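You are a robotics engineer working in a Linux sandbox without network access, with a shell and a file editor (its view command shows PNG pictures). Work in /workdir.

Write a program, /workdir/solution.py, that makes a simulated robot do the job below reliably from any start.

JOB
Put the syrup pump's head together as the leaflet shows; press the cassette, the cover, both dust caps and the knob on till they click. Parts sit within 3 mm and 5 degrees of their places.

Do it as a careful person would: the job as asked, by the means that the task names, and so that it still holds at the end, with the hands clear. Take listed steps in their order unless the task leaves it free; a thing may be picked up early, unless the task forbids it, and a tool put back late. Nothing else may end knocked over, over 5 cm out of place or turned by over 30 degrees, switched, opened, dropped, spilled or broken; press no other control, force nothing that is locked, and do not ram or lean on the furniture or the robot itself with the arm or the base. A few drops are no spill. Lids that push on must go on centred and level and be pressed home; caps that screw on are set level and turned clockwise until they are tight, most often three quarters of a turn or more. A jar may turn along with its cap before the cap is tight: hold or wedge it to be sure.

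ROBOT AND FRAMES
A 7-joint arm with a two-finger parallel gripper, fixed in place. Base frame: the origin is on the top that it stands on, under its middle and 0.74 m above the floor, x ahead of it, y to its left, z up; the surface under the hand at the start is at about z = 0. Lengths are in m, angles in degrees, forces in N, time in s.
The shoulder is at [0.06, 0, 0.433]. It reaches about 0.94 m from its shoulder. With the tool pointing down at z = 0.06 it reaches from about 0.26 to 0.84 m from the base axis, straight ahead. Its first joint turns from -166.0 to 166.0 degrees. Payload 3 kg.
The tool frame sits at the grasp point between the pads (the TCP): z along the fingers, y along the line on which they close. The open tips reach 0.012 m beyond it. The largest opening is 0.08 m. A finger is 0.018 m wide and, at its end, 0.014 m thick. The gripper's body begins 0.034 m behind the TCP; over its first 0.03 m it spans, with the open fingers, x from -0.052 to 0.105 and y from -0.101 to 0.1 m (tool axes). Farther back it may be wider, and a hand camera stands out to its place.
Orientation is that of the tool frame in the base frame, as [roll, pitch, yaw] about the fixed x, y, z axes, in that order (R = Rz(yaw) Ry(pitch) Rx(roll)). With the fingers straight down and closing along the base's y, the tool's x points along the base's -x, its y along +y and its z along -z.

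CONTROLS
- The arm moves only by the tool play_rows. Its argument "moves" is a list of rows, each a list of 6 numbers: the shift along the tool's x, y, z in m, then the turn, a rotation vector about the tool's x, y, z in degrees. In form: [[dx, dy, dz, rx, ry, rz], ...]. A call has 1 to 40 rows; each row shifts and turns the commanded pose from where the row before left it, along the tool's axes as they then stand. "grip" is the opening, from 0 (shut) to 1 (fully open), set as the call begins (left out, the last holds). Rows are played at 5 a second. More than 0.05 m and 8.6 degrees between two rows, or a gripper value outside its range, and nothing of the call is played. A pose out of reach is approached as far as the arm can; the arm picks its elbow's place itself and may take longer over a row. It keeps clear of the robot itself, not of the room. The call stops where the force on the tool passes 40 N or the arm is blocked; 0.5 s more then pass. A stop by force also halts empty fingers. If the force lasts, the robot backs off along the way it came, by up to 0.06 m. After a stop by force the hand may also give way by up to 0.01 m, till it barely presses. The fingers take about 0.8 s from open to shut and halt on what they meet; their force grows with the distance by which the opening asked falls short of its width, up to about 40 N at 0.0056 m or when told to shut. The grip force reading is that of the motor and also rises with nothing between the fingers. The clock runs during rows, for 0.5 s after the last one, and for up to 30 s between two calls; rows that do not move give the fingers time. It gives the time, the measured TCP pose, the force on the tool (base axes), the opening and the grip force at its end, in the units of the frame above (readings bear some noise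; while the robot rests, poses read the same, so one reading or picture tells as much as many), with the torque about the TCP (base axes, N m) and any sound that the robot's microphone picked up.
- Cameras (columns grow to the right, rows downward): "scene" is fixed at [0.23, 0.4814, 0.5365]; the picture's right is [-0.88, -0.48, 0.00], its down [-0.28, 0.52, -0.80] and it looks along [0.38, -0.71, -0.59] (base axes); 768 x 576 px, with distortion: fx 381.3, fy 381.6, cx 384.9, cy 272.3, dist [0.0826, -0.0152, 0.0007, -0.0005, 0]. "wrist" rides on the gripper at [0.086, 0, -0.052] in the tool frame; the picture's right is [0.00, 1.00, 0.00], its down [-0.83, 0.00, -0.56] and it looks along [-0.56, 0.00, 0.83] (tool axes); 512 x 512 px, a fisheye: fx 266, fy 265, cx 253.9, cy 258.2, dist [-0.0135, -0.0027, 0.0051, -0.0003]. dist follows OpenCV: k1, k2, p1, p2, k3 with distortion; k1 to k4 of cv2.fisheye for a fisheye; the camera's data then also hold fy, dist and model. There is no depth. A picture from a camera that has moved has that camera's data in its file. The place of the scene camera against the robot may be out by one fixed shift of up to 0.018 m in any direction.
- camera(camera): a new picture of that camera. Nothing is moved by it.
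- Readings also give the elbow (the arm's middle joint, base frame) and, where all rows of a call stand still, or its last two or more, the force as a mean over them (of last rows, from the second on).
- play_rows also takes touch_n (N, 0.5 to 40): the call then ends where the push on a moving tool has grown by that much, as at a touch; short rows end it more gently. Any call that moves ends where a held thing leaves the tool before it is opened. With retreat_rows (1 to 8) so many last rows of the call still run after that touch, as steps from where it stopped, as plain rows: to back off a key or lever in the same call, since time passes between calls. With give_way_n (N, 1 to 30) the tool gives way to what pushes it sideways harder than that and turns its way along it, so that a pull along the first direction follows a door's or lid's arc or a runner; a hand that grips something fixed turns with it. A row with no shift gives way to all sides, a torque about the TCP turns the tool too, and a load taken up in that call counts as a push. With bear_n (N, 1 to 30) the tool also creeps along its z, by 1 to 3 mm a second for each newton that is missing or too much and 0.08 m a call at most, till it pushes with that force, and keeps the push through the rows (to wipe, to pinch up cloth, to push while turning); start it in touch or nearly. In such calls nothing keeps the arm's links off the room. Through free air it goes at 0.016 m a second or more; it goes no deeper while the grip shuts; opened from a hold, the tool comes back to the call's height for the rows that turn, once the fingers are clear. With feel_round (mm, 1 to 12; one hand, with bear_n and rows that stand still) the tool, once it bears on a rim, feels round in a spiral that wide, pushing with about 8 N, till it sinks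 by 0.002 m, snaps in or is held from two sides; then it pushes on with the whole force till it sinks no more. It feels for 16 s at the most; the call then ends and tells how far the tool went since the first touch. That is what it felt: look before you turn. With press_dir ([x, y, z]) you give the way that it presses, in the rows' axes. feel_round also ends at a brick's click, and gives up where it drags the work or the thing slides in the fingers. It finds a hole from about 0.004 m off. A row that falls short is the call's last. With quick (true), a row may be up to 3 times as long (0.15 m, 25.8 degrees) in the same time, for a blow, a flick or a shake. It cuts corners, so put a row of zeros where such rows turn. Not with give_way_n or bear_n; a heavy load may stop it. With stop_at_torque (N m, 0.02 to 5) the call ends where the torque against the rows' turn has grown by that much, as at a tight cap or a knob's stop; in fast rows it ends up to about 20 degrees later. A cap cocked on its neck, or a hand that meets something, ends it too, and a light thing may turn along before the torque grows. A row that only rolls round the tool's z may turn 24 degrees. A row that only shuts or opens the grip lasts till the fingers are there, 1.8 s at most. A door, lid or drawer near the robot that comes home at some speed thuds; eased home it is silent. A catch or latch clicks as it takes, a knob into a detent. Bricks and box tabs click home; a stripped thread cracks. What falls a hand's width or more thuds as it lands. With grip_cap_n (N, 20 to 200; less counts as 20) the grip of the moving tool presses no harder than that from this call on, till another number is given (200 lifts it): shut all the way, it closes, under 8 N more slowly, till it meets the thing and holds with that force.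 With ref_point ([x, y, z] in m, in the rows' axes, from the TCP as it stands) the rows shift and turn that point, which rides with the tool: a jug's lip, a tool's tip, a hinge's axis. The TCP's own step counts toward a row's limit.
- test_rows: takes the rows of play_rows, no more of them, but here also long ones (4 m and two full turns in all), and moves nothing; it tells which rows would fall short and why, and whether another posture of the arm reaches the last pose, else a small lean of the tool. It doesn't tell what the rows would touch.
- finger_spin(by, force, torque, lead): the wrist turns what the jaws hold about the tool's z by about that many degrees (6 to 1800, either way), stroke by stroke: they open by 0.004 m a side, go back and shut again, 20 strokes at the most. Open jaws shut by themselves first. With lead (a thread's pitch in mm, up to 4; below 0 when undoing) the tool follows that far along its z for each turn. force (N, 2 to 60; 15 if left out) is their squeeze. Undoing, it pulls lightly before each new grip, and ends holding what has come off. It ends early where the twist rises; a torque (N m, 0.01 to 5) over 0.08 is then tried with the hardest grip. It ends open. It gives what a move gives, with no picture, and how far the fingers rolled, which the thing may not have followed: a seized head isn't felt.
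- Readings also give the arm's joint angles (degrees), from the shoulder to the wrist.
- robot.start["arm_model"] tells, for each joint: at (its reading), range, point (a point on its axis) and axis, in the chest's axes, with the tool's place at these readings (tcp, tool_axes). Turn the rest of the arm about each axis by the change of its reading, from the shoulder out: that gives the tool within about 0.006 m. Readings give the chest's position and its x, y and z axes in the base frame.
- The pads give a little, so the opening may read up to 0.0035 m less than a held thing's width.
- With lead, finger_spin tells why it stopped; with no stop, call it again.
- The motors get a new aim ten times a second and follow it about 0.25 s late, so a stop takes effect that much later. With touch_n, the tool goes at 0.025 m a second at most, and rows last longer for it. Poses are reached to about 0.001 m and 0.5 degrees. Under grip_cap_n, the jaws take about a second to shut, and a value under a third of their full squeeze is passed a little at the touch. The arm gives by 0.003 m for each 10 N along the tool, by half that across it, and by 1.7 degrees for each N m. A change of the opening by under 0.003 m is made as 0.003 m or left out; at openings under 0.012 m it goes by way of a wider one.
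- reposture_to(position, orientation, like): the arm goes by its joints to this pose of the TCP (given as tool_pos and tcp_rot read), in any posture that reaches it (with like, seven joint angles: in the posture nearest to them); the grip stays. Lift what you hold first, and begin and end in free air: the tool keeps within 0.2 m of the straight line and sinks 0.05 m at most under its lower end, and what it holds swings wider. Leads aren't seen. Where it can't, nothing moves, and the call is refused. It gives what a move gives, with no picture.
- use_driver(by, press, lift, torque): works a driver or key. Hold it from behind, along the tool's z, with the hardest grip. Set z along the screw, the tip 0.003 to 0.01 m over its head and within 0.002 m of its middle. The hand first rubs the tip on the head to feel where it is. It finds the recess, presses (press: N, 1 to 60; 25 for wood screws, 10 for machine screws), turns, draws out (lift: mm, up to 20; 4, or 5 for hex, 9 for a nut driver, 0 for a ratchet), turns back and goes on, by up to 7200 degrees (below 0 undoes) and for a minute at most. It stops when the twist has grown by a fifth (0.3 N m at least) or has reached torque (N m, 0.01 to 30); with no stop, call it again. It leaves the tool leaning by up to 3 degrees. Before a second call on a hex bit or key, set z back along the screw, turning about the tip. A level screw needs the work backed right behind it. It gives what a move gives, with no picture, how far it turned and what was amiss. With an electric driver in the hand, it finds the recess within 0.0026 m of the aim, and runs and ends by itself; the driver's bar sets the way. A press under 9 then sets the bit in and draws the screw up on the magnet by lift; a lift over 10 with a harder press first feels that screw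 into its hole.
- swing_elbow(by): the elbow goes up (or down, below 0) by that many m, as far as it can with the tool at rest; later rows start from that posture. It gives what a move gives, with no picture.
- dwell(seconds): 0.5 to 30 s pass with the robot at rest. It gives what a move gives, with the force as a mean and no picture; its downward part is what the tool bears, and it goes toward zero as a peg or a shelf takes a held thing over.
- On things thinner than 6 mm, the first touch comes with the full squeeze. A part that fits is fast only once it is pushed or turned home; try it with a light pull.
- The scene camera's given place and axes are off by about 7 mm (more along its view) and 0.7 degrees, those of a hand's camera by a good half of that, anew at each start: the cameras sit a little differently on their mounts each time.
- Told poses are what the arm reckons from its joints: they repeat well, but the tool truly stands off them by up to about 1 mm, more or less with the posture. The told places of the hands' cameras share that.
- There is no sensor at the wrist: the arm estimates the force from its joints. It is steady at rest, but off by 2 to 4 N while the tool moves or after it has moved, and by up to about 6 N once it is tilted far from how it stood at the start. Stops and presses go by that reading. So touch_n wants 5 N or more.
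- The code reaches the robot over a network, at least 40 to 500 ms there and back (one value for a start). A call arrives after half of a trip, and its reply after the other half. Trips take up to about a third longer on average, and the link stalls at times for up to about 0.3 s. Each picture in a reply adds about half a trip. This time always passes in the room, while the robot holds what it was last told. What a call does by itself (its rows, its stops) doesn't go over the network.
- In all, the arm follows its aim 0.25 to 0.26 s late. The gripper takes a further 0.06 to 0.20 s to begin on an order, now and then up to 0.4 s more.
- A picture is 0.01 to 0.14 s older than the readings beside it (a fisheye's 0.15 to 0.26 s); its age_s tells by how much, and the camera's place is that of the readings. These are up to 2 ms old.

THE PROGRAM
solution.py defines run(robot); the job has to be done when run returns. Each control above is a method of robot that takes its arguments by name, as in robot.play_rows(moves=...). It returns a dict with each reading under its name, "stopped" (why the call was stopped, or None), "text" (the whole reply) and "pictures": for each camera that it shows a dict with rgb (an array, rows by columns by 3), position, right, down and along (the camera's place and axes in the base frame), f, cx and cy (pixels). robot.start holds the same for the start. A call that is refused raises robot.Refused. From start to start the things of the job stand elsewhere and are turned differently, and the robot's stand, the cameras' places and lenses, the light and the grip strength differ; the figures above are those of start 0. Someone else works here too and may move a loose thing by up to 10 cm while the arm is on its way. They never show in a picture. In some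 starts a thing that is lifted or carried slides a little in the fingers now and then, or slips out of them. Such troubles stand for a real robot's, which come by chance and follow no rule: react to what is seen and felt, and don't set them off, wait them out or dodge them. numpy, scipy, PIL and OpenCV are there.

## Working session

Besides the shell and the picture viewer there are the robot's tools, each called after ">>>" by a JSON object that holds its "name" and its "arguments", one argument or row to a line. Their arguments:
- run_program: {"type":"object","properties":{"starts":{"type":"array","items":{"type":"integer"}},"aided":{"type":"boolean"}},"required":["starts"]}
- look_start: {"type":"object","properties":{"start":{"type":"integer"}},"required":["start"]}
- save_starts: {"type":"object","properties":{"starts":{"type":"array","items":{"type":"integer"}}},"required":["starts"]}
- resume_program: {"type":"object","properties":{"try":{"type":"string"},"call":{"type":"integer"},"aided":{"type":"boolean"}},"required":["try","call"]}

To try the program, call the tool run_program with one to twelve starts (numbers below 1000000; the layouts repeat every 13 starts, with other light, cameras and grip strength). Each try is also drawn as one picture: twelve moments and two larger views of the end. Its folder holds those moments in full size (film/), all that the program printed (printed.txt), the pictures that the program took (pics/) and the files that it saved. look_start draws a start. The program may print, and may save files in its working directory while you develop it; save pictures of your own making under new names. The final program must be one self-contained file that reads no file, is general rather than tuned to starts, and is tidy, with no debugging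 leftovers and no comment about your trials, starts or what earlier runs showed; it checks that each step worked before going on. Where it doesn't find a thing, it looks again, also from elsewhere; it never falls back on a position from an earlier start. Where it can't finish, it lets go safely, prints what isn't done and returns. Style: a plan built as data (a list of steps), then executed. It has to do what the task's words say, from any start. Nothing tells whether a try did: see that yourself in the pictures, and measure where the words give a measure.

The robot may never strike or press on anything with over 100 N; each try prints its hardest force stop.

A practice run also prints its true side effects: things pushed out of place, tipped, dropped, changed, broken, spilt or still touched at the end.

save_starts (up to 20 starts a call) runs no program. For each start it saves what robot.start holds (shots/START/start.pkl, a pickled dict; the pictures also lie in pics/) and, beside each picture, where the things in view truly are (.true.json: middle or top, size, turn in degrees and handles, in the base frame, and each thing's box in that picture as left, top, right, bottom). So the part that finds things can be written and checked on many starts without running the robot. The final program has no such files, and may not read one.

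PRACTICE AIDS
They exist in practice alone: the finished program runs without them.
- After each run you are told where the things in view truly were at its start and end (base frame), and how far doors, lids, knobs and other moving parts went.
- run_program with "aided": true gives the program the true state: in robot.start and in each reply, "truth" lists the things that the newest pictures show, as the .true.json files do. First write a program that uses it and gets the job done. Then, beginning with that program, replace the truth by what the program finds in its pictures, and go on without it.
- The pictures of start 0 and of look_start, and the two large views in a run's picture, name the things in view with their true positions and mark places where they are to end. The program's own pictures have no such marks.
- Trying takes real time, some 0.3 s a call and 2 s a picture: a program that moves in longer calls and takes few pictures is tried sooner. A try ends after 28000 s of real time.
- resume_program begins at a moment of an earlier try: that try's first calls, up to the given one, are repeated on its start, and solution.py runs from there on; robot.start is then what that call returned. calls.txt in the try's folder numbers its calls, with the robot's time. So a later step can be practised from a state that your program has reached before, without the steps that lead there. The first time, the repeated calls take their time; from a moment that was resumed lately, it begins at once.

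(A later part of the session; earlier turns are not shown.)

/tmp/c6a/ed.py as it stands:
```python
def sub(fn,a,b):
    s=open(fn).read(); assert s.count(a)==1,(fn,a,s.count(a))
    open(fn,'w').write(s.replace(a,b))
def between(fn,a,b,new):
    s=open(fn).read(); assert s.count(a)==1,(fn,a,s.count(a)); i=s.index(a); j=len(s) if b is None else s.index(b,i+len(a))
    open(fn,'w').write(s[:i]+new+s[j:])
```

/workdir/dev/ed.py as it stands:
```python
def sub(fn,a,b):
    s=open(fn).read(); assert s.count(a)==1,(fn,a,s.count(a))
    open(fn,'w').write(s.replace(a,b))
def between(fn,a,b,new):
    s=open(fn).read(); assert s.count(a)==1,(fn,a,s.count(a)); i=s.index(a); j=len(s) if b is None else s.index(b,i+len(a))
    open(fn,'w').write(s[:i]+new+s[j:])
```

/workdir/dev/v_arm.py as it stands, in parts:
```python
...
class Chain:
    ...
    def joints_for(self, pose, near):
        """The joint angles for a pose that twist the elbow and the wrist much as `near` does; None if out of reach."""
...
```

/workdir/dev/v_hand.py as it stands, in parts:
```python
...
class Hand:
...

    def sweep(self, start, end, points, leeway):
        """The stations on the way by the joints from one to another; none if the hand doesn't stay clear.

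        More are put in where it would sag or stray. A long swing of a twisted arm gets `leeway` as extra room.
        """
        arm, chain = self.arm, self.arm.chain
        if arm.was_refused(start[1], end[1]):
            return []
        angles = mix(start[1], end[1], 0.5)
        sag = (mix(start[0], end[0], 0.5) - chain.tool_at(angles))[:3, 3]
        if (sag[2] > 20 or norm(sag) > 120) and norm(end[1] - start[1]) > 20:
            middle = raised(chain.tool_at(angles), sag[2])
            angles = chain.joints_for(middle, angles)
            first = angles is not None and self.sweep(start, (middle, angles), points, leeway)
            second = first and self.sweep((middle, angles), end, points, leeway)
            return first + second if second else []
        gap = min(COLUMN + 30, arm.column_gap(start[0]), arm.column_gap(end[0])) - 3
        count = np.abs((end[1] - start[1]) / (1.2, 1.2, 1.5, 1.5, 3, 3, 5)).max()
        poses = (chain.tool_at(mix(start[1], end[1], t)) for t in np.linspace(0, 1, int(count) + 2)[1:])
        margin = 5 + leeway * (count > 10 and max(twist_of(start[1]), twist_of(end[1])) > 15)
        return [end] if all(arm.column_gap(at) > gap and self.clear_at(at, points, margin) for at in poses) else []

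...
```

```bash
cd /workdir/dev; cat v_job.py
```

```text
# ---------------------------------------------------------------- carrying out the plan

LOOKOUTS = ((-200, 0), (200, 0), (0, -70), (-110, 80), (130, 80), (-290, -60), (110, -80), (-110, -80))
TRIES = 10
MOST_PUSH = 30      # N


def room_round(pose, opening, points):
    """How much room the hand has at this pose, in rough steps up to 6 mm; 0 if it has none."""
    points = points[np.linalg.norm(points[:, :2] - pose[:2, 3], axis=1) < 240]
    solids = (hand_shape(opening), CAMERA_BODY)
    return next((room for room in (6, 3, 1) if not any(shape.strikes(pose, points, room) for shape in solids)), 0)


class Job(Hand):
    """Takes the plan's steps one by one."""

    def wanted(self):
        return [step.kind for step in PLAN if step not in self.bench.built]

    def survey(self, kinds, astray=False):
        """Looks from one place after another till a part of each kind is known."""
        bench = self.bench
        for spot in LOOKOUTS if astray else LOOKOUTS[:3]:
            if all(len(bench.known(kind)) >= kinds.count(kind) for kind in kinds):
                return
            point = apply(bench.mat, (*spot, 0))
            view = self.look_over(point, 170 if bench.fallen else 150, yaw_of(bench.mat) - 90)
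            bench.update(view, self.wanted(), point, 210, astray)
            print('  loose', [(p.kind.name, *np.round(p.pose[:3, 3]).astype(int).tolist(), round(p.quality, 2)) for p in self.bench.loose])  #D
        for kind in kinds:
            bench.spot_askew(kind)

    def prepare(self):
        self.find_drive()
        self.calibrate()
        self.survey(self.wanted())

    # ------------------------------------------------------------ taking a part

    def placing(self, step, held, opening):
        """The best turn for the part on its seat, as its pose in the base's frame, or None if the hand has no room."""
        arm, bench = self.arm, self.bench
        points, base, options = bench.obstacles(), bench.pose_of(step.base), []
        for yaw in (0,) if step.kind.period else range(0, 360, 15):
            seat = flat(*step.seat, yaw)
            goal = base @ seat @ inv(held)
            if arm.can_face(goal) and tilt_of(goal @ DOWN) < 33:
                swing = abs(wrap(heading_of(goal) - yaw_of(base) - step.facing))
                options.append((swing + 7 * arm.side_lean(goal) + 7 * abs(arm.strain(goal)), seat, goal))
        options.sort(key=lambda option: option[0])
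        return next((seat for _, seat, goal in options if room_round(raised(goal, 3), opening + 4, points)), None)

    def hover(self, pose):
        return self.arm.eased(pose @ frame((0, 0, -24)))

    def off_the_floor(self, pose):
        return raised(pose, max(0, self.bench.support(pose[:3, 3]) + 1.8 - hand_shape(0).lowest(pose)))

    def holds(self, part, step):
        """Yields the ways to take an upright part, each as its cost, the hold and the tool's pose."""
        for hold in () if part.tumbled else part.kind.holds:
            for heading, lean in product(hold.headings, range(-30, 66, 5)):
                pose = part.pose @ pointing_down(hold.point, heading, lean)
                swing = abs(wrap(heading_of(pose) - yaw_of(self.bench.drive) - step.facing))
                if tilt_of(pose @ DOWN) < LEANS[1] + 1:
                    yield hold.cost + tilt_of(pose @ DOWN) / 4 + swing / 200, hold, pose

    @staticmethod
    def waist_holds(part):
        """The same for a small part, whichever way up: with the tips at its waist, best so that it can be righted."""
        kind = part.kind
        for swing, lean in product(range(0, 360, 15), (0, 20, 32, *LEANS)):
            skew = abs(wrap(swing, 90)) * part.lying
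            width = kind.height if part.lying and abs(wrap(swing, 180)) > 45 else kind.holds[0].width
            pose = pointing_down(part.middle[:3, 3], part.course + swing, lean) @ frame((3 - TIP) * UP)
            cost = resting(inv(pose) @ part.gripped(pose))[1] / 2 + abs(lean) / 10 + skew / 2
            if kind.toppled and skew < 45:
                yield 30 + cost, Hold((0, 0, 0), width, spare=10 + skew / 5), pose

    @staticmethod
    def top_holds(part):
        """The same for a part that stands in a tight place: with the tips just round its top."""
        kind, width = part.kind, part.kind.holds[0].width
        for heading, lean, spare in product(range(0, 360, 15), (0, -12, 12, 25, *LEANS), (10, 6)):
            pose = part.pose @ pointing_down((kind.height - 5.5) * UP, heading, lean) @ frame(-TIP * UP)
            if not (kind.keyed or part.tumbled):
                yield 45 + abs(lean) / 4 - spare / 2, Hold((0, 0, 0), width, spare=spare, firm=False), pose

    def grasps(self, part, step):
        """Yields the holds that the hand has room for, each with the tool's pose in the part's frame, the best first.

        Last come those with which the part can't go onto its seat, but can be moved to a better place.
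        """
        arm, bench, queue, roundabout = self.arm, self.bench, [], []
        for cost, hold, pose in (*self.holds(part, step), *self.waist_holds(part), *self.top_holds(part)):
            if arm.can_face(pose):
                cost += arm.side_lean(pose) / 5 + abs(arm.strain(raised(pose, 8))) / 2
                heappush(queue, (cost, len(queue), False, hold, inv(part.pose) @ pose))
        points, own = bench.obstacles(but=part), apply(part.pose, part.kind.shape.hull)
        while queue:
            cost, rank, measured, hold, grasp = heappop(queue)
            pose, opening = self.off_the_floor(part.pose @ grasp), hold.width + hold.spare
            if not measured:
                room = min(room_round(at, opening, points) for at in (pose, self.hover(pose)))
                clear = CAMERA_BODY.lowest(pose) > MAT_TOP + 4 and arm.column_gap(pose) > COLUMN
                clear = clear and not bench.screens(part.middle[:3, 3], apply(self.hover(pose), EYE))
                if room and clear and room_round(pose, opening, own):
                    heappush(queue, (cost + 6 - room, rank, True, hold, grasp))
            elif not (part.upright and hold.firm) or self.placing(step, inv(grasp), hold.width) is not None:
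                yield hold, grasp
            else:
                roundabout.append((hold, grasp))
        yield from roundabout

    def approach(self, part, step):
        """Brings the open fingers over the part for the best grasp that the arm can make, with a little to spare."""
        arm = self.arm
        for hold, grasp in islice(self.grasps(part, step), 20):
            pose = part.pose @ grasp
            inward = shifted(pose, -3 * toward(arm.outward(pose)))
            arm.grip(hold.width + hold.spare)
            print('  grasp', pz(grasp @ DOWN))  #D
            if arm.posture(pose) is not None and self.get_to(self.hover(pose)):
                if arm.reaches(pose, inward, self.hover(inward)):
                    return hold, grasp
        raise Setback(f"the hand has no room round the {part.kind.name}")

    def look_at_part(self, step):
        """The part for this step, as a fresh picture from above shows it."""
        kind, bench = step.kind, self.bench
        self.survey([kind])
        if not bench.known(kind):
            bench.fallen.add(kind)
            self.survey([kind], astray=True)
        if not bench.known(kind):
            bench.duds = []
            raise Setback(f"no {kind.name} is to be seen")
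        known = max(bench.known(kind), key=lambda part: part.quality - part.tumbled)
        heading = next((heading_of(known.pose @ grasp) for _, grasp in self.grasps(known, step)), 0)
        point = np.r_[known.middle[:2, 3], known.shape.lowest(known.pose)]
        view = self.look_over(point, 45 + kind.radius, heading, 0 if known.lying else 70)
        bench.update(view, self.wanted(), point, 70, astray=kind in bench.fallen)
        bench.loose = [other for other in bench.loose if other is not known]
        part = min(bench.known(kind), key=lambda other: apart(other.middle, known.middle), default=None)
        if part is None or apart(part.middle, known.middle) > 25:
            raise bench.forget(known)
        if kind in bench.fallen:
            part.pose = right_way_up(view, part)
        return part, view

    def locate(self, part, top):
        """The part's exact pose, from the picture from above and a new one with the fingers over it."""
        bench, kind = self.bench, part.kind
        close, others = self.view(), bench.things(but=part)
        tilt = 2 * (abs(tilt_of(part.pose) - part.rest) > 0.1 or kind in bench.fallen and kind.period > 0)
        yaw = 3 * bool(kind.period or part.lying)
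        for rise in (0, 1.3, -1.3):
            pose = fit([top, close], part.shape, raised(part.pose, rise), (2, 2, 1.5, tilt, tilt, yaw), others)
            alone = fit([close], part.shape, pose, (1, 1, 0, 0, 0, 0), others)
            print('  part', pz(part.pose), '->', pz(pose), (alone - pose)[:2, 3], [round(agreement(v, part.shape, p, others), 2) for v, p in ((top, pose), (close, pose), (close, alone))])  #D
            if agreement(close, part.shape, alone, others) > 0.4 and apart(alone, pose) < 1.5:
                return pose
        raise bench.forget(part)

    def pick(self, step):
        arm, bench, kind = self.arm, self.bench, step.kind
        part, top = self.look_at_part(step)
        hold, grasp = self.approach(part, step)
        pose = part.pose = self.locate(part, top)
        goal = self.off_the_floor(pose @ grasp)
        if not arm.go(self.hover(goal), goal, pace=3, touch_n=8):
            raise Setback(f"the fingers met something beside the {kind.name}")
        held, arm.clicked = inv(arm.pose) @ part.gripped(arm.pose), False
        arm.grip(0)
        bench.remove(part)
        if not 0.7 * hold.width < arm.opening < hold.width + 2:
            raise Setback(f"the fingers missed the {kind.name}")
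        held[1, 3] = (inv(pose @ grasp) @ part.gripped(goal))[1, 3]
        self.part, self.hold, self.held, self.taken = part, hold, held, held
        arm.go(raised(arm.aim, 4), raised(arm.aim, 4) @ frame((0, 0, -6)), pace=4)
        under_plate = FOOT_PLATE.hull[:, 0].max() + 8 - apply(arm.aim @ held, kind.shape.hull)[:, 0].min()
        if under_plate > 0:
            print('  under plate', under_plate)  #D
            arm.go(shifted(arm.aim, (under_plate, 0, 0)), pace=4)
        self.check_load()

    def take(self, step):
        """Takes the part so that it can go onto its seat, if need be after moving or righting it; gives the seat."""
        for _ in range(TRIES):
            self.pick(step)
            firm = self.part.upright and self.hold.firm and self.arm.opening > self.hold.width - 4.5
            seat = self.placing(step, self.held, self.arm.opening) if firm else None
            if seat is not None:
                return seat
            self.set_down()
        raise Setback("the hand has no room at the seat")

    def check_hold(self, view):
        """Brings the held part's pose in the tool up to date: it may have slid or turned in the fingers."""
        kind, guess = self.part.kind, view.tool @ self.taken
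        pads = pointing_down(apply(view.tool, (0, 0, 6)), heading_of(view.tool))
        doubt = (0.5, 1, 1.5, 1, 1, 2) if kind.period else (0, 1, 1.5, 0, 0, 0)
        view.occluders = view.occluders[:1]

        def best_fit(drops, turns):
            options = []
            for drop, turn in product(drops, turns):
                start = pads @ frame(turn=(0, turn, 0)) @ inv(pads) @ raised(guess, -drop)
                pose = fit([view], kind.shape, start, doubt, pivot=pads)
                options.append((agreement(view, kind.shape, pose) - 0.15 * bool(drop), pose))
            return max(options, key=lambda option: option[0])

        shown, pose = best_fit(np.arange(-3, 11, 1.5), (0,))
        print('  held', (inv(pads) @ pose @ inv(guess) @ pads)[:3, 3], turn_of(inv(pads) @ pose @ inv(guess) @ pads), round(shown, 2), round(agreement(view, kind.shape, pose), 2), 'kept' if shown == agreement(view, kind.shape, pose) else 'SLID')  #D
        self.held = inv(view.tool) @ pose
        if shown < 0.3:
            self.held = inv(view.tool) @ best_fit((0, 4), range(-45, 46, 2))[1]
            raise Setback(f"the {kind.name} has turned in the fingers")

    # ------------------------------------------------------------ putting it on

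    def sight_seat(self, step, seat):
        """Finds the base anew, from above and from over the seat, and stays there."""
        bench, base = self.bench, step.base
        (shape, others), pose = bench.model_of(base), bench.pose_of(base)
        top = self.look_over(apply(pose, base.landmark), 60, heading_of(pose @ seat @ inv(self.held)))
        pose = home_in(top, shape, pose, 3, 8 if base is ROTOR else 1, 1, others)
        print('  base', pz(bench.pose_of(base)), '->', pz(pose), round(agreement(top, shape, pose, others), 2))  #D
        if agreement(top, shape, pose, others) < 0.45:
            self.find_drive()
            raise Setback(f"the {base.name} is not where it was")
        self.travel(raised(pose @ seat @ inv(self.held), step.depth + 14))
        near = self.view()
        pose = fit([top, near], shape, pose, (2, 2, 1, 0, 0, 2), others)
        print('  base', pz(pose), [round(agreement(v, shape, pose, others), 2) for v in (top, near)])  #D
        bench.set_pose(base, pose)
        return near

    def place(self, step, seat):
        arm, bench = self.arm, self.bench
        self.check_hold(self.sight_seat(step, seat))
        goal = bench.pose_of(step.base) @ seat @ inv(self.held)
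        arm.settle(raised(goal, step.depth + 2.5))
        unloaded = arm.force
        arm.view()  #D

        def gap():
            self.check_load()
            print('  gap', round(arm.pose[2, 3] - goal[2, 3], 2))  #D
            return arm.pose[2, 3] - goal[2, 3]

        arm.go(raised(arm.aim, -step.depth - 5), pace=1.5, touch_n=8)
        if gap() > step.depth - 2.5:
            arm.view()  #D
            arm.play([STILL] * 10, bear_n=10, feel_round=3)
            arm.aim = arm.pose
        arm.bear_down(unloaded, 12, lambda: gap() < (3.2 if step.press else 2.2))
        # Drawing back a part that has caught on the pins would lift the rotor off; let go, it straightens and drops.
        if gap() > (step.depth - 4 if step.base is ROTOR else min(6, step.depth - 1.5)):
            raise Setback(f"the {step.kind.name} doesn't slide on")
        arm.view()  #D
        if step.kind is STAR:
            self.square_rotor()
        self.release()
        bench.built[step] = seat

    def square_rotor(self):
        """The rotor has play on its shaft; turns it back to the middle by the held star plate."""
        arm, bench = self.arm, self.bench
        rotor = bench.pose_of(ROTOR)
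        twist = wrap(yaw_of(bench.drive) - yaw_of(rotor), 90)
        if abs(twist) > 1.5:
            move = turned(rotor, (twist + 0.8 * np.sign(twist)) * UP) @ inv(rotor)
            arm.go(raised(arm.aim, 1), raised(move @ arm.aim, 1))
            bench.set_pose(ROTOR, turned(rotor, twist * UP))

    def release(self):
        self.arm.grip(self.arm.opening + 5.5)
        self.part = None
        self.arm.go(raised(self.arm.aim, 35), pace=8)

    def press(self, step):
        """Pushes on the part with the fingertips till it clicks."""
        arm, bench, spot = self.arm, self.bench, step.press
        pose, points = bench.pose_of(step.kind), bench.obstacles()
        poses = [pose @ raised(pointing_down(spot.point, heading), TIP) for heading in spot.headings]
        poses = sorted(filter(arm.can_face, poses), key=lambda at: abs(arm.roll(at) - arm.joints[6]))
        touch = next((at for at in poses if room_round(raised(at, 2), spot.width, points)), None)
        if touch is None:
            raise Setback(f"the hand has no room to press the {step.kind.name}")
        arm.grip(spot.width)
        self.travel(raised(touch, 14))
        unloaded = arm.force
        arm.go(arm.allowing(raised(touch, -2)), pace=1.5, touch_n=8)
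        clicked = arm.bear_down(unloaded, MOST_PUSH, lambda: arm.clicked)
        print('  pressed', clicked, arm.pose[2, 3] - touch[2, 3])  #D
        arm.go(raised(arm.aim, 30), pace=8)
        if not clicked:
            raise Setback(f"the {step.kind.name} doesn't click")

    def confirm(self, step):
        """Checks on pictures, if need be from several sides, that the part sits on its seat."""
        bench, kind = self.bench, step.kind
        seat, heading = bench.pose_of(step.base) @ bench.built[step], heading_of(self.arm.aim)
        others, views = bench.assembly()[:-1], [self.view()]
        for swing in (0, 90, -90):
            views.append(self.look_over(apply(seat, kind.landmark), 65, heading + swing))
            pose, shown = self.find_over(views, kind, seat, (0,), others)
            if shown < 0.6:
                pose, shown = self.find_over(views, kind, seat, np.arange(0, step.depth + 4, 4), others)
            pose = bench.right_way_round(views, kind, pose, others)
            error = inv(seat) @ pose
            print('  seated', pz(error), [round(agreement(view, kind.shape, pose, others), 2) for view in views])  #D
            if shown > 0.5 and norm(error[:3, 3]) < 3.5 and abs(yaw_of(error)) < 5:
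                return
        del bench.built[step]
        if shown > 0.5:
            bench.loose.append(Part(kind, pose, SURE))
        else:
            bench.fallen.add(kind)
            self.hunt(seat)
        raise Setback(f"the {kind.name} is not on its seat")

    @staticmethod
    def find_over(views, kind, seat, heights, others):
        """The part's pose near one of these heights over its seat, and how well it shows there."""
        poses = [fit(views, kind.shape, raised(seat, height), (0.5, 0.5, 3, 0, 0, 2 * bool(kind.period)), others)
                 for height in heights]
        return max(((pose, max(agreement(view, kind.shape, pose, others) for view in views)) for pose in poses),
                   key=lambda hit: hit[1])

    # ------------------------------------------------------------ when something goes wrong

    def hunt(self, where):
        """Looks round a place for a part that has fallen there."""
        point = np.r_[where[:2, 3], self.bench.support(where[:3, 3])]
        view = self.look_over(point, 130, heading_of(self.arm.aim))
        self.bench.update(view, self.wanted(), point, 150, astray=True)
        print('  loose', [(p.kind.name, *np.round(p.pose[:3, 3]).astype(int).tolist(), round(p.quality, 2)) for p in self.bench.loose])  #D

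    def landed(self, tool):
        """The held part as it comes to rest if it is let go at this pose of the tool."""
        kind, pose = self.part.kind, tool @ self.held
        axis = np.cross(UP, pose[:3, 2])
        pose = turned(pose, (resting(self.held)[1] - tilt_of(pose)) * axis / max(norm(axis), 1e-9))
        return Part(kind, raised(pose, self.bench.support(pose[:3, 3]) - kind.shape.lowest(pose)), SURE)

    def lower(self, depth):
        """Lets the held part down till it rests, and lets go of it."""
        self.arm.go(raised(self.arm.aim, -depth), pace=2, touch_n=7)
        self.check_load()
        self.bench.loose.append(self.landed(self.arm.pose))
        self.release()

    def can_right(self, part):
        """Whether the part is upright, or can be taken so that it may be set down upright."""
        best = (part.pose @ grasp for _, grasp in islice(self.grasps(part, None), 1))
        return not part.tumbled or any(resting(inv(pose) @ part.gripped(pose))[1] == 0 for pose in best)

    def set_down(self):
        """Puts the held part on the mat, as near to upright as the hand can, where it is easy to take again."""
        arm, bench, kind, points = self.arm, self.bench, self.part.kind, self.bench.obstacles()
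        lean, tilt = resting(self.held)

        def awkwardness(pose):
            part = pose @ self.held
            if tilt:
                return -part[:3, 2] @ toward(arm.outward(pose))
            return abs(wrap(yaw_of(part) - yaw_of(bench.drive))) if kind.period else arm.side_lean(pose)

        for spot in bench.free_spots(kind.radius)[:120:3]:
            poses = filter(arm.can_face, (pointing_down(spot, heading, lean) for heading in range(0, 360, 15)))
            for pose in sorted(poses, key=awkwardness)[:7]:
                part = pose @ self.held
                goal = shifted(pose, (*(spot[:2] - part[:2, 3]), MAT_TOP - kind.shape.lowest(part)))
                if not arm.strain(goal) and room_round(goal, arm.opening + 6, points) > 1:
                    if self.can_right(self.landed(goal)) and self.get_to(raised(goal, 15)):
                        return self.lower(15.5)
        raise Setback(f"there is no room to set the {kind.name} down")

    def recover(self, step):
        """Gets the hand empty and clear, and finds out where a part that slipped has ended."""
        arm, bench = self.arm, self.bench
        if self.part and not self.lost():
            arm.go(raised(arm.pose, 30), pace=5)
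            if not self.lost():
                return self.set_down()
        fallen, self.part = self.part and [arm.pose @ self.held], None
        if fallen:
            bench.fallen.add(step.kind)
        arm.grip(arm.opening + 7)
        arm.go(arm.eased(raised(arm.pose, 30)), pace=8)
        if fallen and apart(fallen[0], bench.seat(step)) < 10:
            bench.built[step] = frame(step.seat)
        elif fallen:
            self.hunt(fallen[0])

    # ------------------------------------------------------------ the steps in their order

    def mount(self, step):
        if step not in self.bench.built:
            self.place(step, self.take(step))
        if step.press and not self.arm.clicked:
            self.confirm(step)
            self.press(step)
        self.confirm(step)

    def attempt(self, title, action, step=None):
        """Tries an action till it works, tidying up after each setback."""
        for tried in range(TRIES):
            tag(title)  #D
            try:
                if tried:
                    self.recover(step)
                return action()
            except Halt:
                raise
            except Exception as setback:
                print(f"{title}: {setback}")
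                if not isinstance(setback, Setback): import traceback; print('UNEXPECTED', traceback.format_exc())  #D
        raise Setback(f"gave up after {TRIES} tries")

    def let_go(self):
        """Leaves the hand empty and above the things."""
        if self.part and not self.lost():
            try:
                self.set_down()
            except Setback:
                self.lower(self.arm.pose[2, 3])
        self.arm.grip(self.arm.opening + 7)
        self.arm.go(self.arm.eased(raised(self.arm.pose, 60)), pace=8)


def run(robot):
    job, left = Job(robot), list(PLAN)
    try:
        job.attempt("finding the parts", job.prepare)
        for step in PLAN:
            job.attempt(step.title, partial(job.mount, step), step)
            left.remove(step)
    except Setback as setback:
        print(f"Stopped: {setback}. Not done: " + "; ".join(step.title for step in left))
    with suppress(Setback, robot.Refused):
        job.let_go()
```

```bash
cd /workdir/dev; python3 - <<'E'
from ed import *
sub('v_hand.py','def sweep(self, start, end, points, leeway):','def sweep(self, start, end, points, leeway, splits=5):')
sub('v_hand.py','''            angles = chain.joints_for(middle, angles)
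            first = angles is not None and self.sweep(start, (middle, angles), points, leeway)
            second = first and self.sweep((middle, angles), end, points, leeway)
''','''            angles = chain.joints_for(middle, angles) if splits else None
            first = angles is not None and self.sweep(start, (middle, angles), points, leeway, splits - 1)
            second = first and self.sweep((middle, angles), end, points, leeway, splits - 1)
''')
E
grep -n "splits" v_hand.py; cat v_bench.py
```

```text
71:    def sweep(self, start, end, points, leeway, splits=5):
83:            angles = chain.joints_for(middle, angles) if splits else None
84:            first = angles is not None and self.sweep(start, (middle, angles), points, leeway, splits - 1)
85:            second = first and self.sweep((middle, angles), end, points, leeway, splits - 1)


# ---------------------------------------------------------------- what lies where

TILE = 30.0
SURE = 1.5      # a sighting of this quality needs no second look


@dataclass(eq=False)
class Part:
    kind: Kind
    pose: np.ndarray
    quality: float = 1.0

    @property
    def middle(self):
        return self.pose @ frame(self.kind.height / 2 * UP)

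    @property
    def shape(self):
        if self.tumbled:
            return self.kind.toppled
        return self.kind.leaning if self.kind.leaning and not self.upright else self.kind.shape

    @property
    def rest(self):
        """Of the tilts at which its kind can rest, the nearest."""
        return 90 * round(tilt_of(self.pose) / 90) if self.kind.toppled else 0

    @property
    def tumbled(self):
        return self.rest > 0

    @property
    def lying(self):
        return self.rest == 90

    @property
    def upright(self):
        return tilt_of(self.pose) < 2

    @property
    def course(self):
        """The compass angle of its axis."""
        return np.degrees(np.arctan2(self.pose[1, 2], self.pose[0, 2]))

    def gripped(self, tool):
        """Its pose once the fingers have shut on it: one that lies is turned square to them."""
        turn = wrap(heading_of(tool) - self.course, 90) * self.lying
        return turned(self.middle, turn * UP) @ inv(self.middle) @ self.pose

    def overlaps(self, other):
        return apart(self.middle, other.middle) < 0.8 * (min(self.kind.radius, 35) + min(other.kind.radius, 35))


def covered(part, tiles):
    return any(norm(tile[:2] - part.middle[:2, 3]) < 0.75 * TILE for tile in tiles)


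def biggest_patch(mask, points):
    """The points of the mask's largest connected patch, and the middle, sizes and yaw of a rectangle round them."""
    count, labels, stats, _ = cv2.connectedComponentsWithStats(mask.astype(np.uint8))
    if count < 2:
        return None
    patch = points[labels == 1 + stats[1:, cv2.CC_STAT_AREA].argmax()]
    middle, sizes, yaw = cv2.minAreaRect(patch[:, :2].astype(np.float32))
    return np.array(middle), np.array(sorted(sizes, reverse=True)), yaw + 90 * (sizes[0] < sizes[1])


def ground_grid(centre, half, step):
    points = square_of_shifts(half, step) + (*centre, MAT_TOP)
    return points.reshape(round(len(points) ** 0.5), -1, 3)


def find_mat(view, least):
    """The green mat's pose, if the view shows at least that share of its length and width."""
    points = ground_grid((300, 0), 900, 4)
    green = (view.colour_at(points) == GREEN).astype(np.uint8)
    patch = biggest_patch(cv2.morphologyEx(green, cv2.MORPH_OPEN, np.ones((3, 3))), points)
    if patch and np.all(patch[1] > 2 * least * MAT_HALF) and np.all(patch[1] < 2.5 * MAT_HALF):
        return flat(*patch[0], MAT_TOP, patch[2])
    return None


def find_case(view, mat):
    """The middle and the long axis of the drive's top: it is the largest thing on the mat."""
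    points = ground_grid(mat[:2, 3], 400, 4)
    on_mat = np.all(np.abs(apply(inv(mat), points)[..., :2]) < MAT_HALF - 8, axis=2)
    solid = on_mat & view.sees(points.reshape(-1, 3)).reshape(on_mat.shape) & (view.colour_at(points) != GREEN)
    solid = cv2.morphologyEx(solid.astype(np.uint8), cv2.MORPH_CLOSE, np.ones((3, 3)))
    patch = biggest_patch(cv2.morphologyEx(solid, cv2.MORPH_OPEN, np.ones((13, 13))), points)
    if patch is None:
        return None
    middle = mix(view.eye[:2], patch[0], (view.eye[2] - DRIVE_TOP) / (view.eye[2] - MAT_TOP))
    outline = Shape().rectangle(*np.outer(DRIVE_HALF, (-1, 1)).ravel(), -1)
    case = search(view, outline, flat(*middle, DRIVE_TOP, patch[2]), disc_of_shifts(75, 3), 3, range(0, 180, 2))[1]
    score, case = search(view, outline, case, disc_of_shifts(6, 2), 2, range(-2, 3))
    print('  case', round(score, 2), pz(case))  #D
    return case if score > 0.35 else None


def read_drive(view, guesses, others=()):
    """The drive's pose by its print, near one of the guesses, and how well the picture agrees with it."""
    poses = [fit([view], DRIVE.shape, home_in(view, DRIVE.shape, raised(guess, rise), 20, 3, 2, others),
                 (5, 5, 5, 0.7, 0.7, 3), others) for guess in guesses for rise in (0, -4, 4, -8, 8)]
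    return max(((pose, agreement(view, DRIVE.shape, pose, others)) for pose in poses), key=lambda hit: hit[1])


def right_way_up(view, part):
    """The part's pose, turned end over end if need be: a dark hole in the end that shows marks the underside."""
    both = (part.pose, part.middle @ frame(turn=(0, 180, 0)) @ inv(part.middle) @ part.pose)
    if not part.kind.blind:
        return max(both, key=lambda pose: apply(pose, (0, 0, 1e4)) @ (0.1, 0, 1))
    shown, hidden = sorted(both, key=lambda pose: apply(inv(pose), view.eye)[2])
    rings = np.array([[radius * toward(angle) for angle in range(0, 360, 15)] for radius in (1, 2.5, 6)])
    *hole, rim = view.sample(view.project(apply(shown, rings)), view.image).sum(2)
    part.dark = np.percentile(hole, 25) / np.percentile(rim, 30)  #D
    print('  mouth', round(part.dark, 2), apply(inv(shown), view.eye))  #D
    return shown if np.percentile(hole, 25) < 0.87 * np.percentile(rim, 30) else hidden


class Bench:
    """The mat, the drive, the parts that are on it (by step, in their base's frame) and the loose ones.

    `views` are the pictures since a part was last taken, and `duds` the sightings that a closer look didn't bear out.
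    The kinds in `fallen` may lie any way up.
    """

    def __init__(self):
        self.mat = self.drive = None
        self.built, self.loose, self.views, self.duds, self.fallen = {}, [], [], [], set()
        self.leaflet = leaflet_room()

    def pose_of(self, kind):
        if kind is DRIVE:
            return self.drive
        return next(self.pose_of(step.base) @ seat for step, seat in self.built.items() if step.kind is kind)

    def set_pose(self, kind, pose):
        if kind is DRIVE:
            self.drive = pose
        for step in self.built:
            if step.kind is kind:
                self.built[step] = inv(self.pose_of(step.base)) @ pose

    def seat(self, step):
        return self.pose_of(step.base) @ frame(step.seat)

    def assembly(self):
        return [(DRIVE.shape, self.drive)] + [(step.kind.shape, self.pose_of(step.base) @ seat)
                                              for step, seat in self.built.items()]

    def model_of(self, kind):
        """A built part's shape together with the round parts on it, and the rest of the assembly."""
        riders = [step for step in self.built if step.base is kind and not step.kind.period]
        merged = [kind.shape] + [step.kind.shape for step in riders]
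        return (kind.shape.carrying([(step.kind.shape, step.seat) for step in riders]),
                [thing for thing in self.assembly() if thing[0] not in merged])

    def things(self, but=None):
        return self.assembly() + [(part.kind.shape, part.pose) for part in self.loose if part is not but]

    def obstacles(self, but=None):
        """Points on all that the hand has to keep clear of."""
        things = [] if self.drive is None else [(self.leaflet, self.mat), *self.things(but)]
        points = np.vstack([FOOT_PLATE.hull, *(apply(pose, shape.hull) for shape, pose in things)])
        return points[points[:, 2] > MAT_TOP + 2]

    def screens(self, point, eye):
        """Whether the drive's case stands between the point and the eye."""
        return self.drive is not None and CASE.hides(apply(inv(self.drive), [point]), apply(inv(self.drive), eye))[0]

    def support(self, point):
        """The height of the surface under a point."""
        if np.all(np.abs(apply(inv(self.drive), point) - DRIVE_MIDDLE)[:2] < DRIVE_HALF):
            return DRIVE_TOP
        return MAT_TOP if np.all(np.abs(apply(inv(self.mat), point))[:2] < MAT_HALF) else 0.0

    def free_spots(self, radius):
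        """Places on the mat for a part, those first that leave the hand most room."""
        spots = square_of_shifts(MAT_HALF[0], 20)
        spots = apply(self.mat, spots[np.all(np.abs(spots[:, :2]) < MAT_HALF - radius - 25, axis=1)])
        points = self.obstacles()
        room = np.linalg.norm(spots[:, None, :2] - points[:, :2], axis=2) - radius - np.minimum(points[:, 2], 75)
        ease = np.minimum(room.min(1), 35) - np.abs(np.linalg.norm(spots[:, :2], axis=1) - 560) / 8
        return spots[np.argsort(-ease)]

    def spot(self, view, kind, tiles, tilt):
        """What looks like a loose part of this kind, at this tilt, on these tiles."""
        shape, period = kind.toppled if tilt else kind.shape, 360 if tilt == 90 else kind.period
        step = np.degrees(2 * kind.grain / kind.radius) if period else 0
        sectors = np.array_split(np.arange(0, period, step) if period else [0], 8 if tilt == 90 else 1)
        others, shifts, found = self.assembly(), square_of_shifts(TILE / 2, kind.grain), []
        guesses = [flat(*tile[:2], self.support(tile) + height, yaw_of(self.drive)) @ kind.resting(tilt)
                   for tile, height in product(tiles, kind.stands_at)]
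        hits = [search(view, shape, guess, shifts, kind.grain, yaws, tinted=True)
                for guess, yaws in product(guesses, sectors)]
        hits += [search(view, shape, part.pose, square_of_shifts(3, kind.grain), kind.grain)
                 for part in self.known(kind) if covered(part, tiles) and part.rest == tilt]
        for score, guess in sorted(hits, key=lambda hit: -hit[0])[:10 + 4 * len(sectors)]:
            if score < 0.28:
                break
            pose = home_in(view, shape, guess, 1.5 * kind.grain, step / 2, 0.3, others)
            pose = self.right_way_round([view], kind, pose, others)
            quality = likeness(view, shape, pose, others)
            if quality > 0.65:
                found.append(Part(kind, pose, quality + score - self.doubt(Part(kind, pose))))
                found[-1].dbg = (score, quality)  #D
        return [part for part in found if part.quality > 0.9]

    def doubt(self, part):
        alike = [dud for dud in self.duds if dud.kind is part.kind and abs(dud.middle[2, 3] - part.middle[2, 3]) < 3]
        return 0.25 * sum(map(part.overlaps, alike))

    def spot_askew(self, kind):
        """Looks for a fallen part that leans or lies on something, wherever two views agree on its colour.

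        For a grey one it only looks round the place where it last seemed to be.
        """
        shape, colour, views, others = kind.leaning or kind.shape, kind.shape.tints[0], self.views, self.things()
        if kind not in self.fallen or self.known(kind) or len(views) < 2:
            return
        points = apply(self.mat, np.mgrid[-380:380:3, -200:200:3, 0:140:3].reshape(3, -1).T)
        if colour == PLAIN:
            duds = [dud.middle[:3, 3] for dud in self.duds if dud.kind is kind]
            points = points[np.linalg.norm(points - duds[-1], axis=1) < 15] if duds else points[:0]
        points = points[sum(view.colour_at(points) == colour for view in views) > 1]
        shown = np.array([(view.colour_at(points) == colour) & view.sees(points, others) for view in views])
        votes, found = shown.sum(0), []
        while votes.max(initial=0) > 1 and len(found) < 8:
            peak = votes.argmax()
            near = np.linalg.norm(points - points[peak], axis=1) < kind.radius + 15
            best = sorted(compress(views, shown[:, peak]), key=lambda view: norm(view.eye - points[peak]))[:3]
            patch = points[near & (votes >= 0.7 * votes[peak])]
            score, guess = breed(best, shape, patch, 180 if kind.toppled else 70)
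            pose = fit(best, shape, guess, (3, 3, 3, 5, 5, 5), others)
            pose = self.right_way_round(best, kind, pose, others)
            quality = np.mean([likeness(view, shape, pose, others) for view in best])
            print('  askew', points[peak].round(), votes[peak], len(patch), round(score, 2), round(quality, 2), pz(pose))  #D
            plausible = quality > 0.6 and shape.lowest(pose) > -5
            found.append(Part(kind, pose, plausible * (quality + score - 0.4 - self.doubt(Part(kind, pose)))))
            votes[near] = 0
        self.loose += [part for part in sorted(found, key=lambda part: -part.quality)[:1] if part.quality > 0.9]

    def right_way_round(self, views, kind, pose, others):
        """Of the turns at which a part looks much the same, the one that the pictures favour, or else the drive's."""
        def merit(option):
            shown = np.mean([agreement(view, kind.shape, option, others) for view in views]) if kind.keyed else 0
            return shown + 0.012 * (abs(wrap(yaw_of(option) - yaw_of(self.drive))) < 45)

        return max((pose @ flat(yaw=yaw) for yaw in np.arange(0, 360, kind.period or 360)), key=merit)

    def update(self, view, kinds, around, radius, astray=False):
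        """Puts what the view shows on the mat round a point in place of what was known there.

        With `astray` it also looks on the drive and beside the mat, but not where the leaflet's drawings would show.
        """
        self.views = [older for older in self.views if norm(older.eye - view.eye) > 25] + [view]
        tiles = disc_of_shifts(radius, TILE) + (*around[:2], 0)
        tiles[:, 2] = [self.support(tile) + 10 for tile in tiles]
        places = apply(inv(self.mat), tiles)[:, :2]
        beyond = (np.abs(places) - MAT_HALF).max(1)
        wanted = (beyond < 130) & (places[:, 1] < 165) if astray else (beyond < 0) & (tiles[:, 2] < DRIVE_TOP)
        tiles = tiles[wanted & view.sees(tiles, self.assembly()[:1])]
        rests = [(kind, tilt) for kind, tilt in product(set(kinds), (0, 90, 180))
                 if not tilt or kind.toppled and kind in self.fallen]
        seen, found = [part for kind, tilt in rests for part in self.spot(view, kind, tiles, tilt)], []
        for part in sorted(seen, key=lambda part: -part.quality):
            top = raised(part.middle, part.kind.height / 2)[None, :3, 3]
            solids = self.assembly() + [(other.kind.shape, other.pose) for other in found]
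            if not any(map(part.overlaps, found)) and view.sees(top, solids)[0]:
                found.append(part)
        for part in self.loose:
            rim = part.middle[:3, 3] + disc_of_shifts(part.kind.radius, part.kind.radius)
            if not (covered(part, tiles) and view.sees(rim, self.assembly()).all() or any(map(part.overlaps, found))):
                found.append(part)
        self.loose = []
        for part in sorted(found, key=lambda part: -part.quality):
            if part.quality > SURE or len(self.known(part.kind)) < kinds.count(part.kind):
                self.loose.append(part)

    def forget(self, part):
        """Drops a sighting that has proved wrong, and gives the setback for it."""
        self.loose = [other for other in self.loose if other is not part]
        self.duds.append(part)
        self.spot_askew(part.kind)
        return Setback(f"the {part.kind.name} is not where it was")

    def remove(self, part):
        self.loose.remove(part)
        self.views = []

    def known(self, kind):
        return [part for part in self.loose if part.kind is kind]
```

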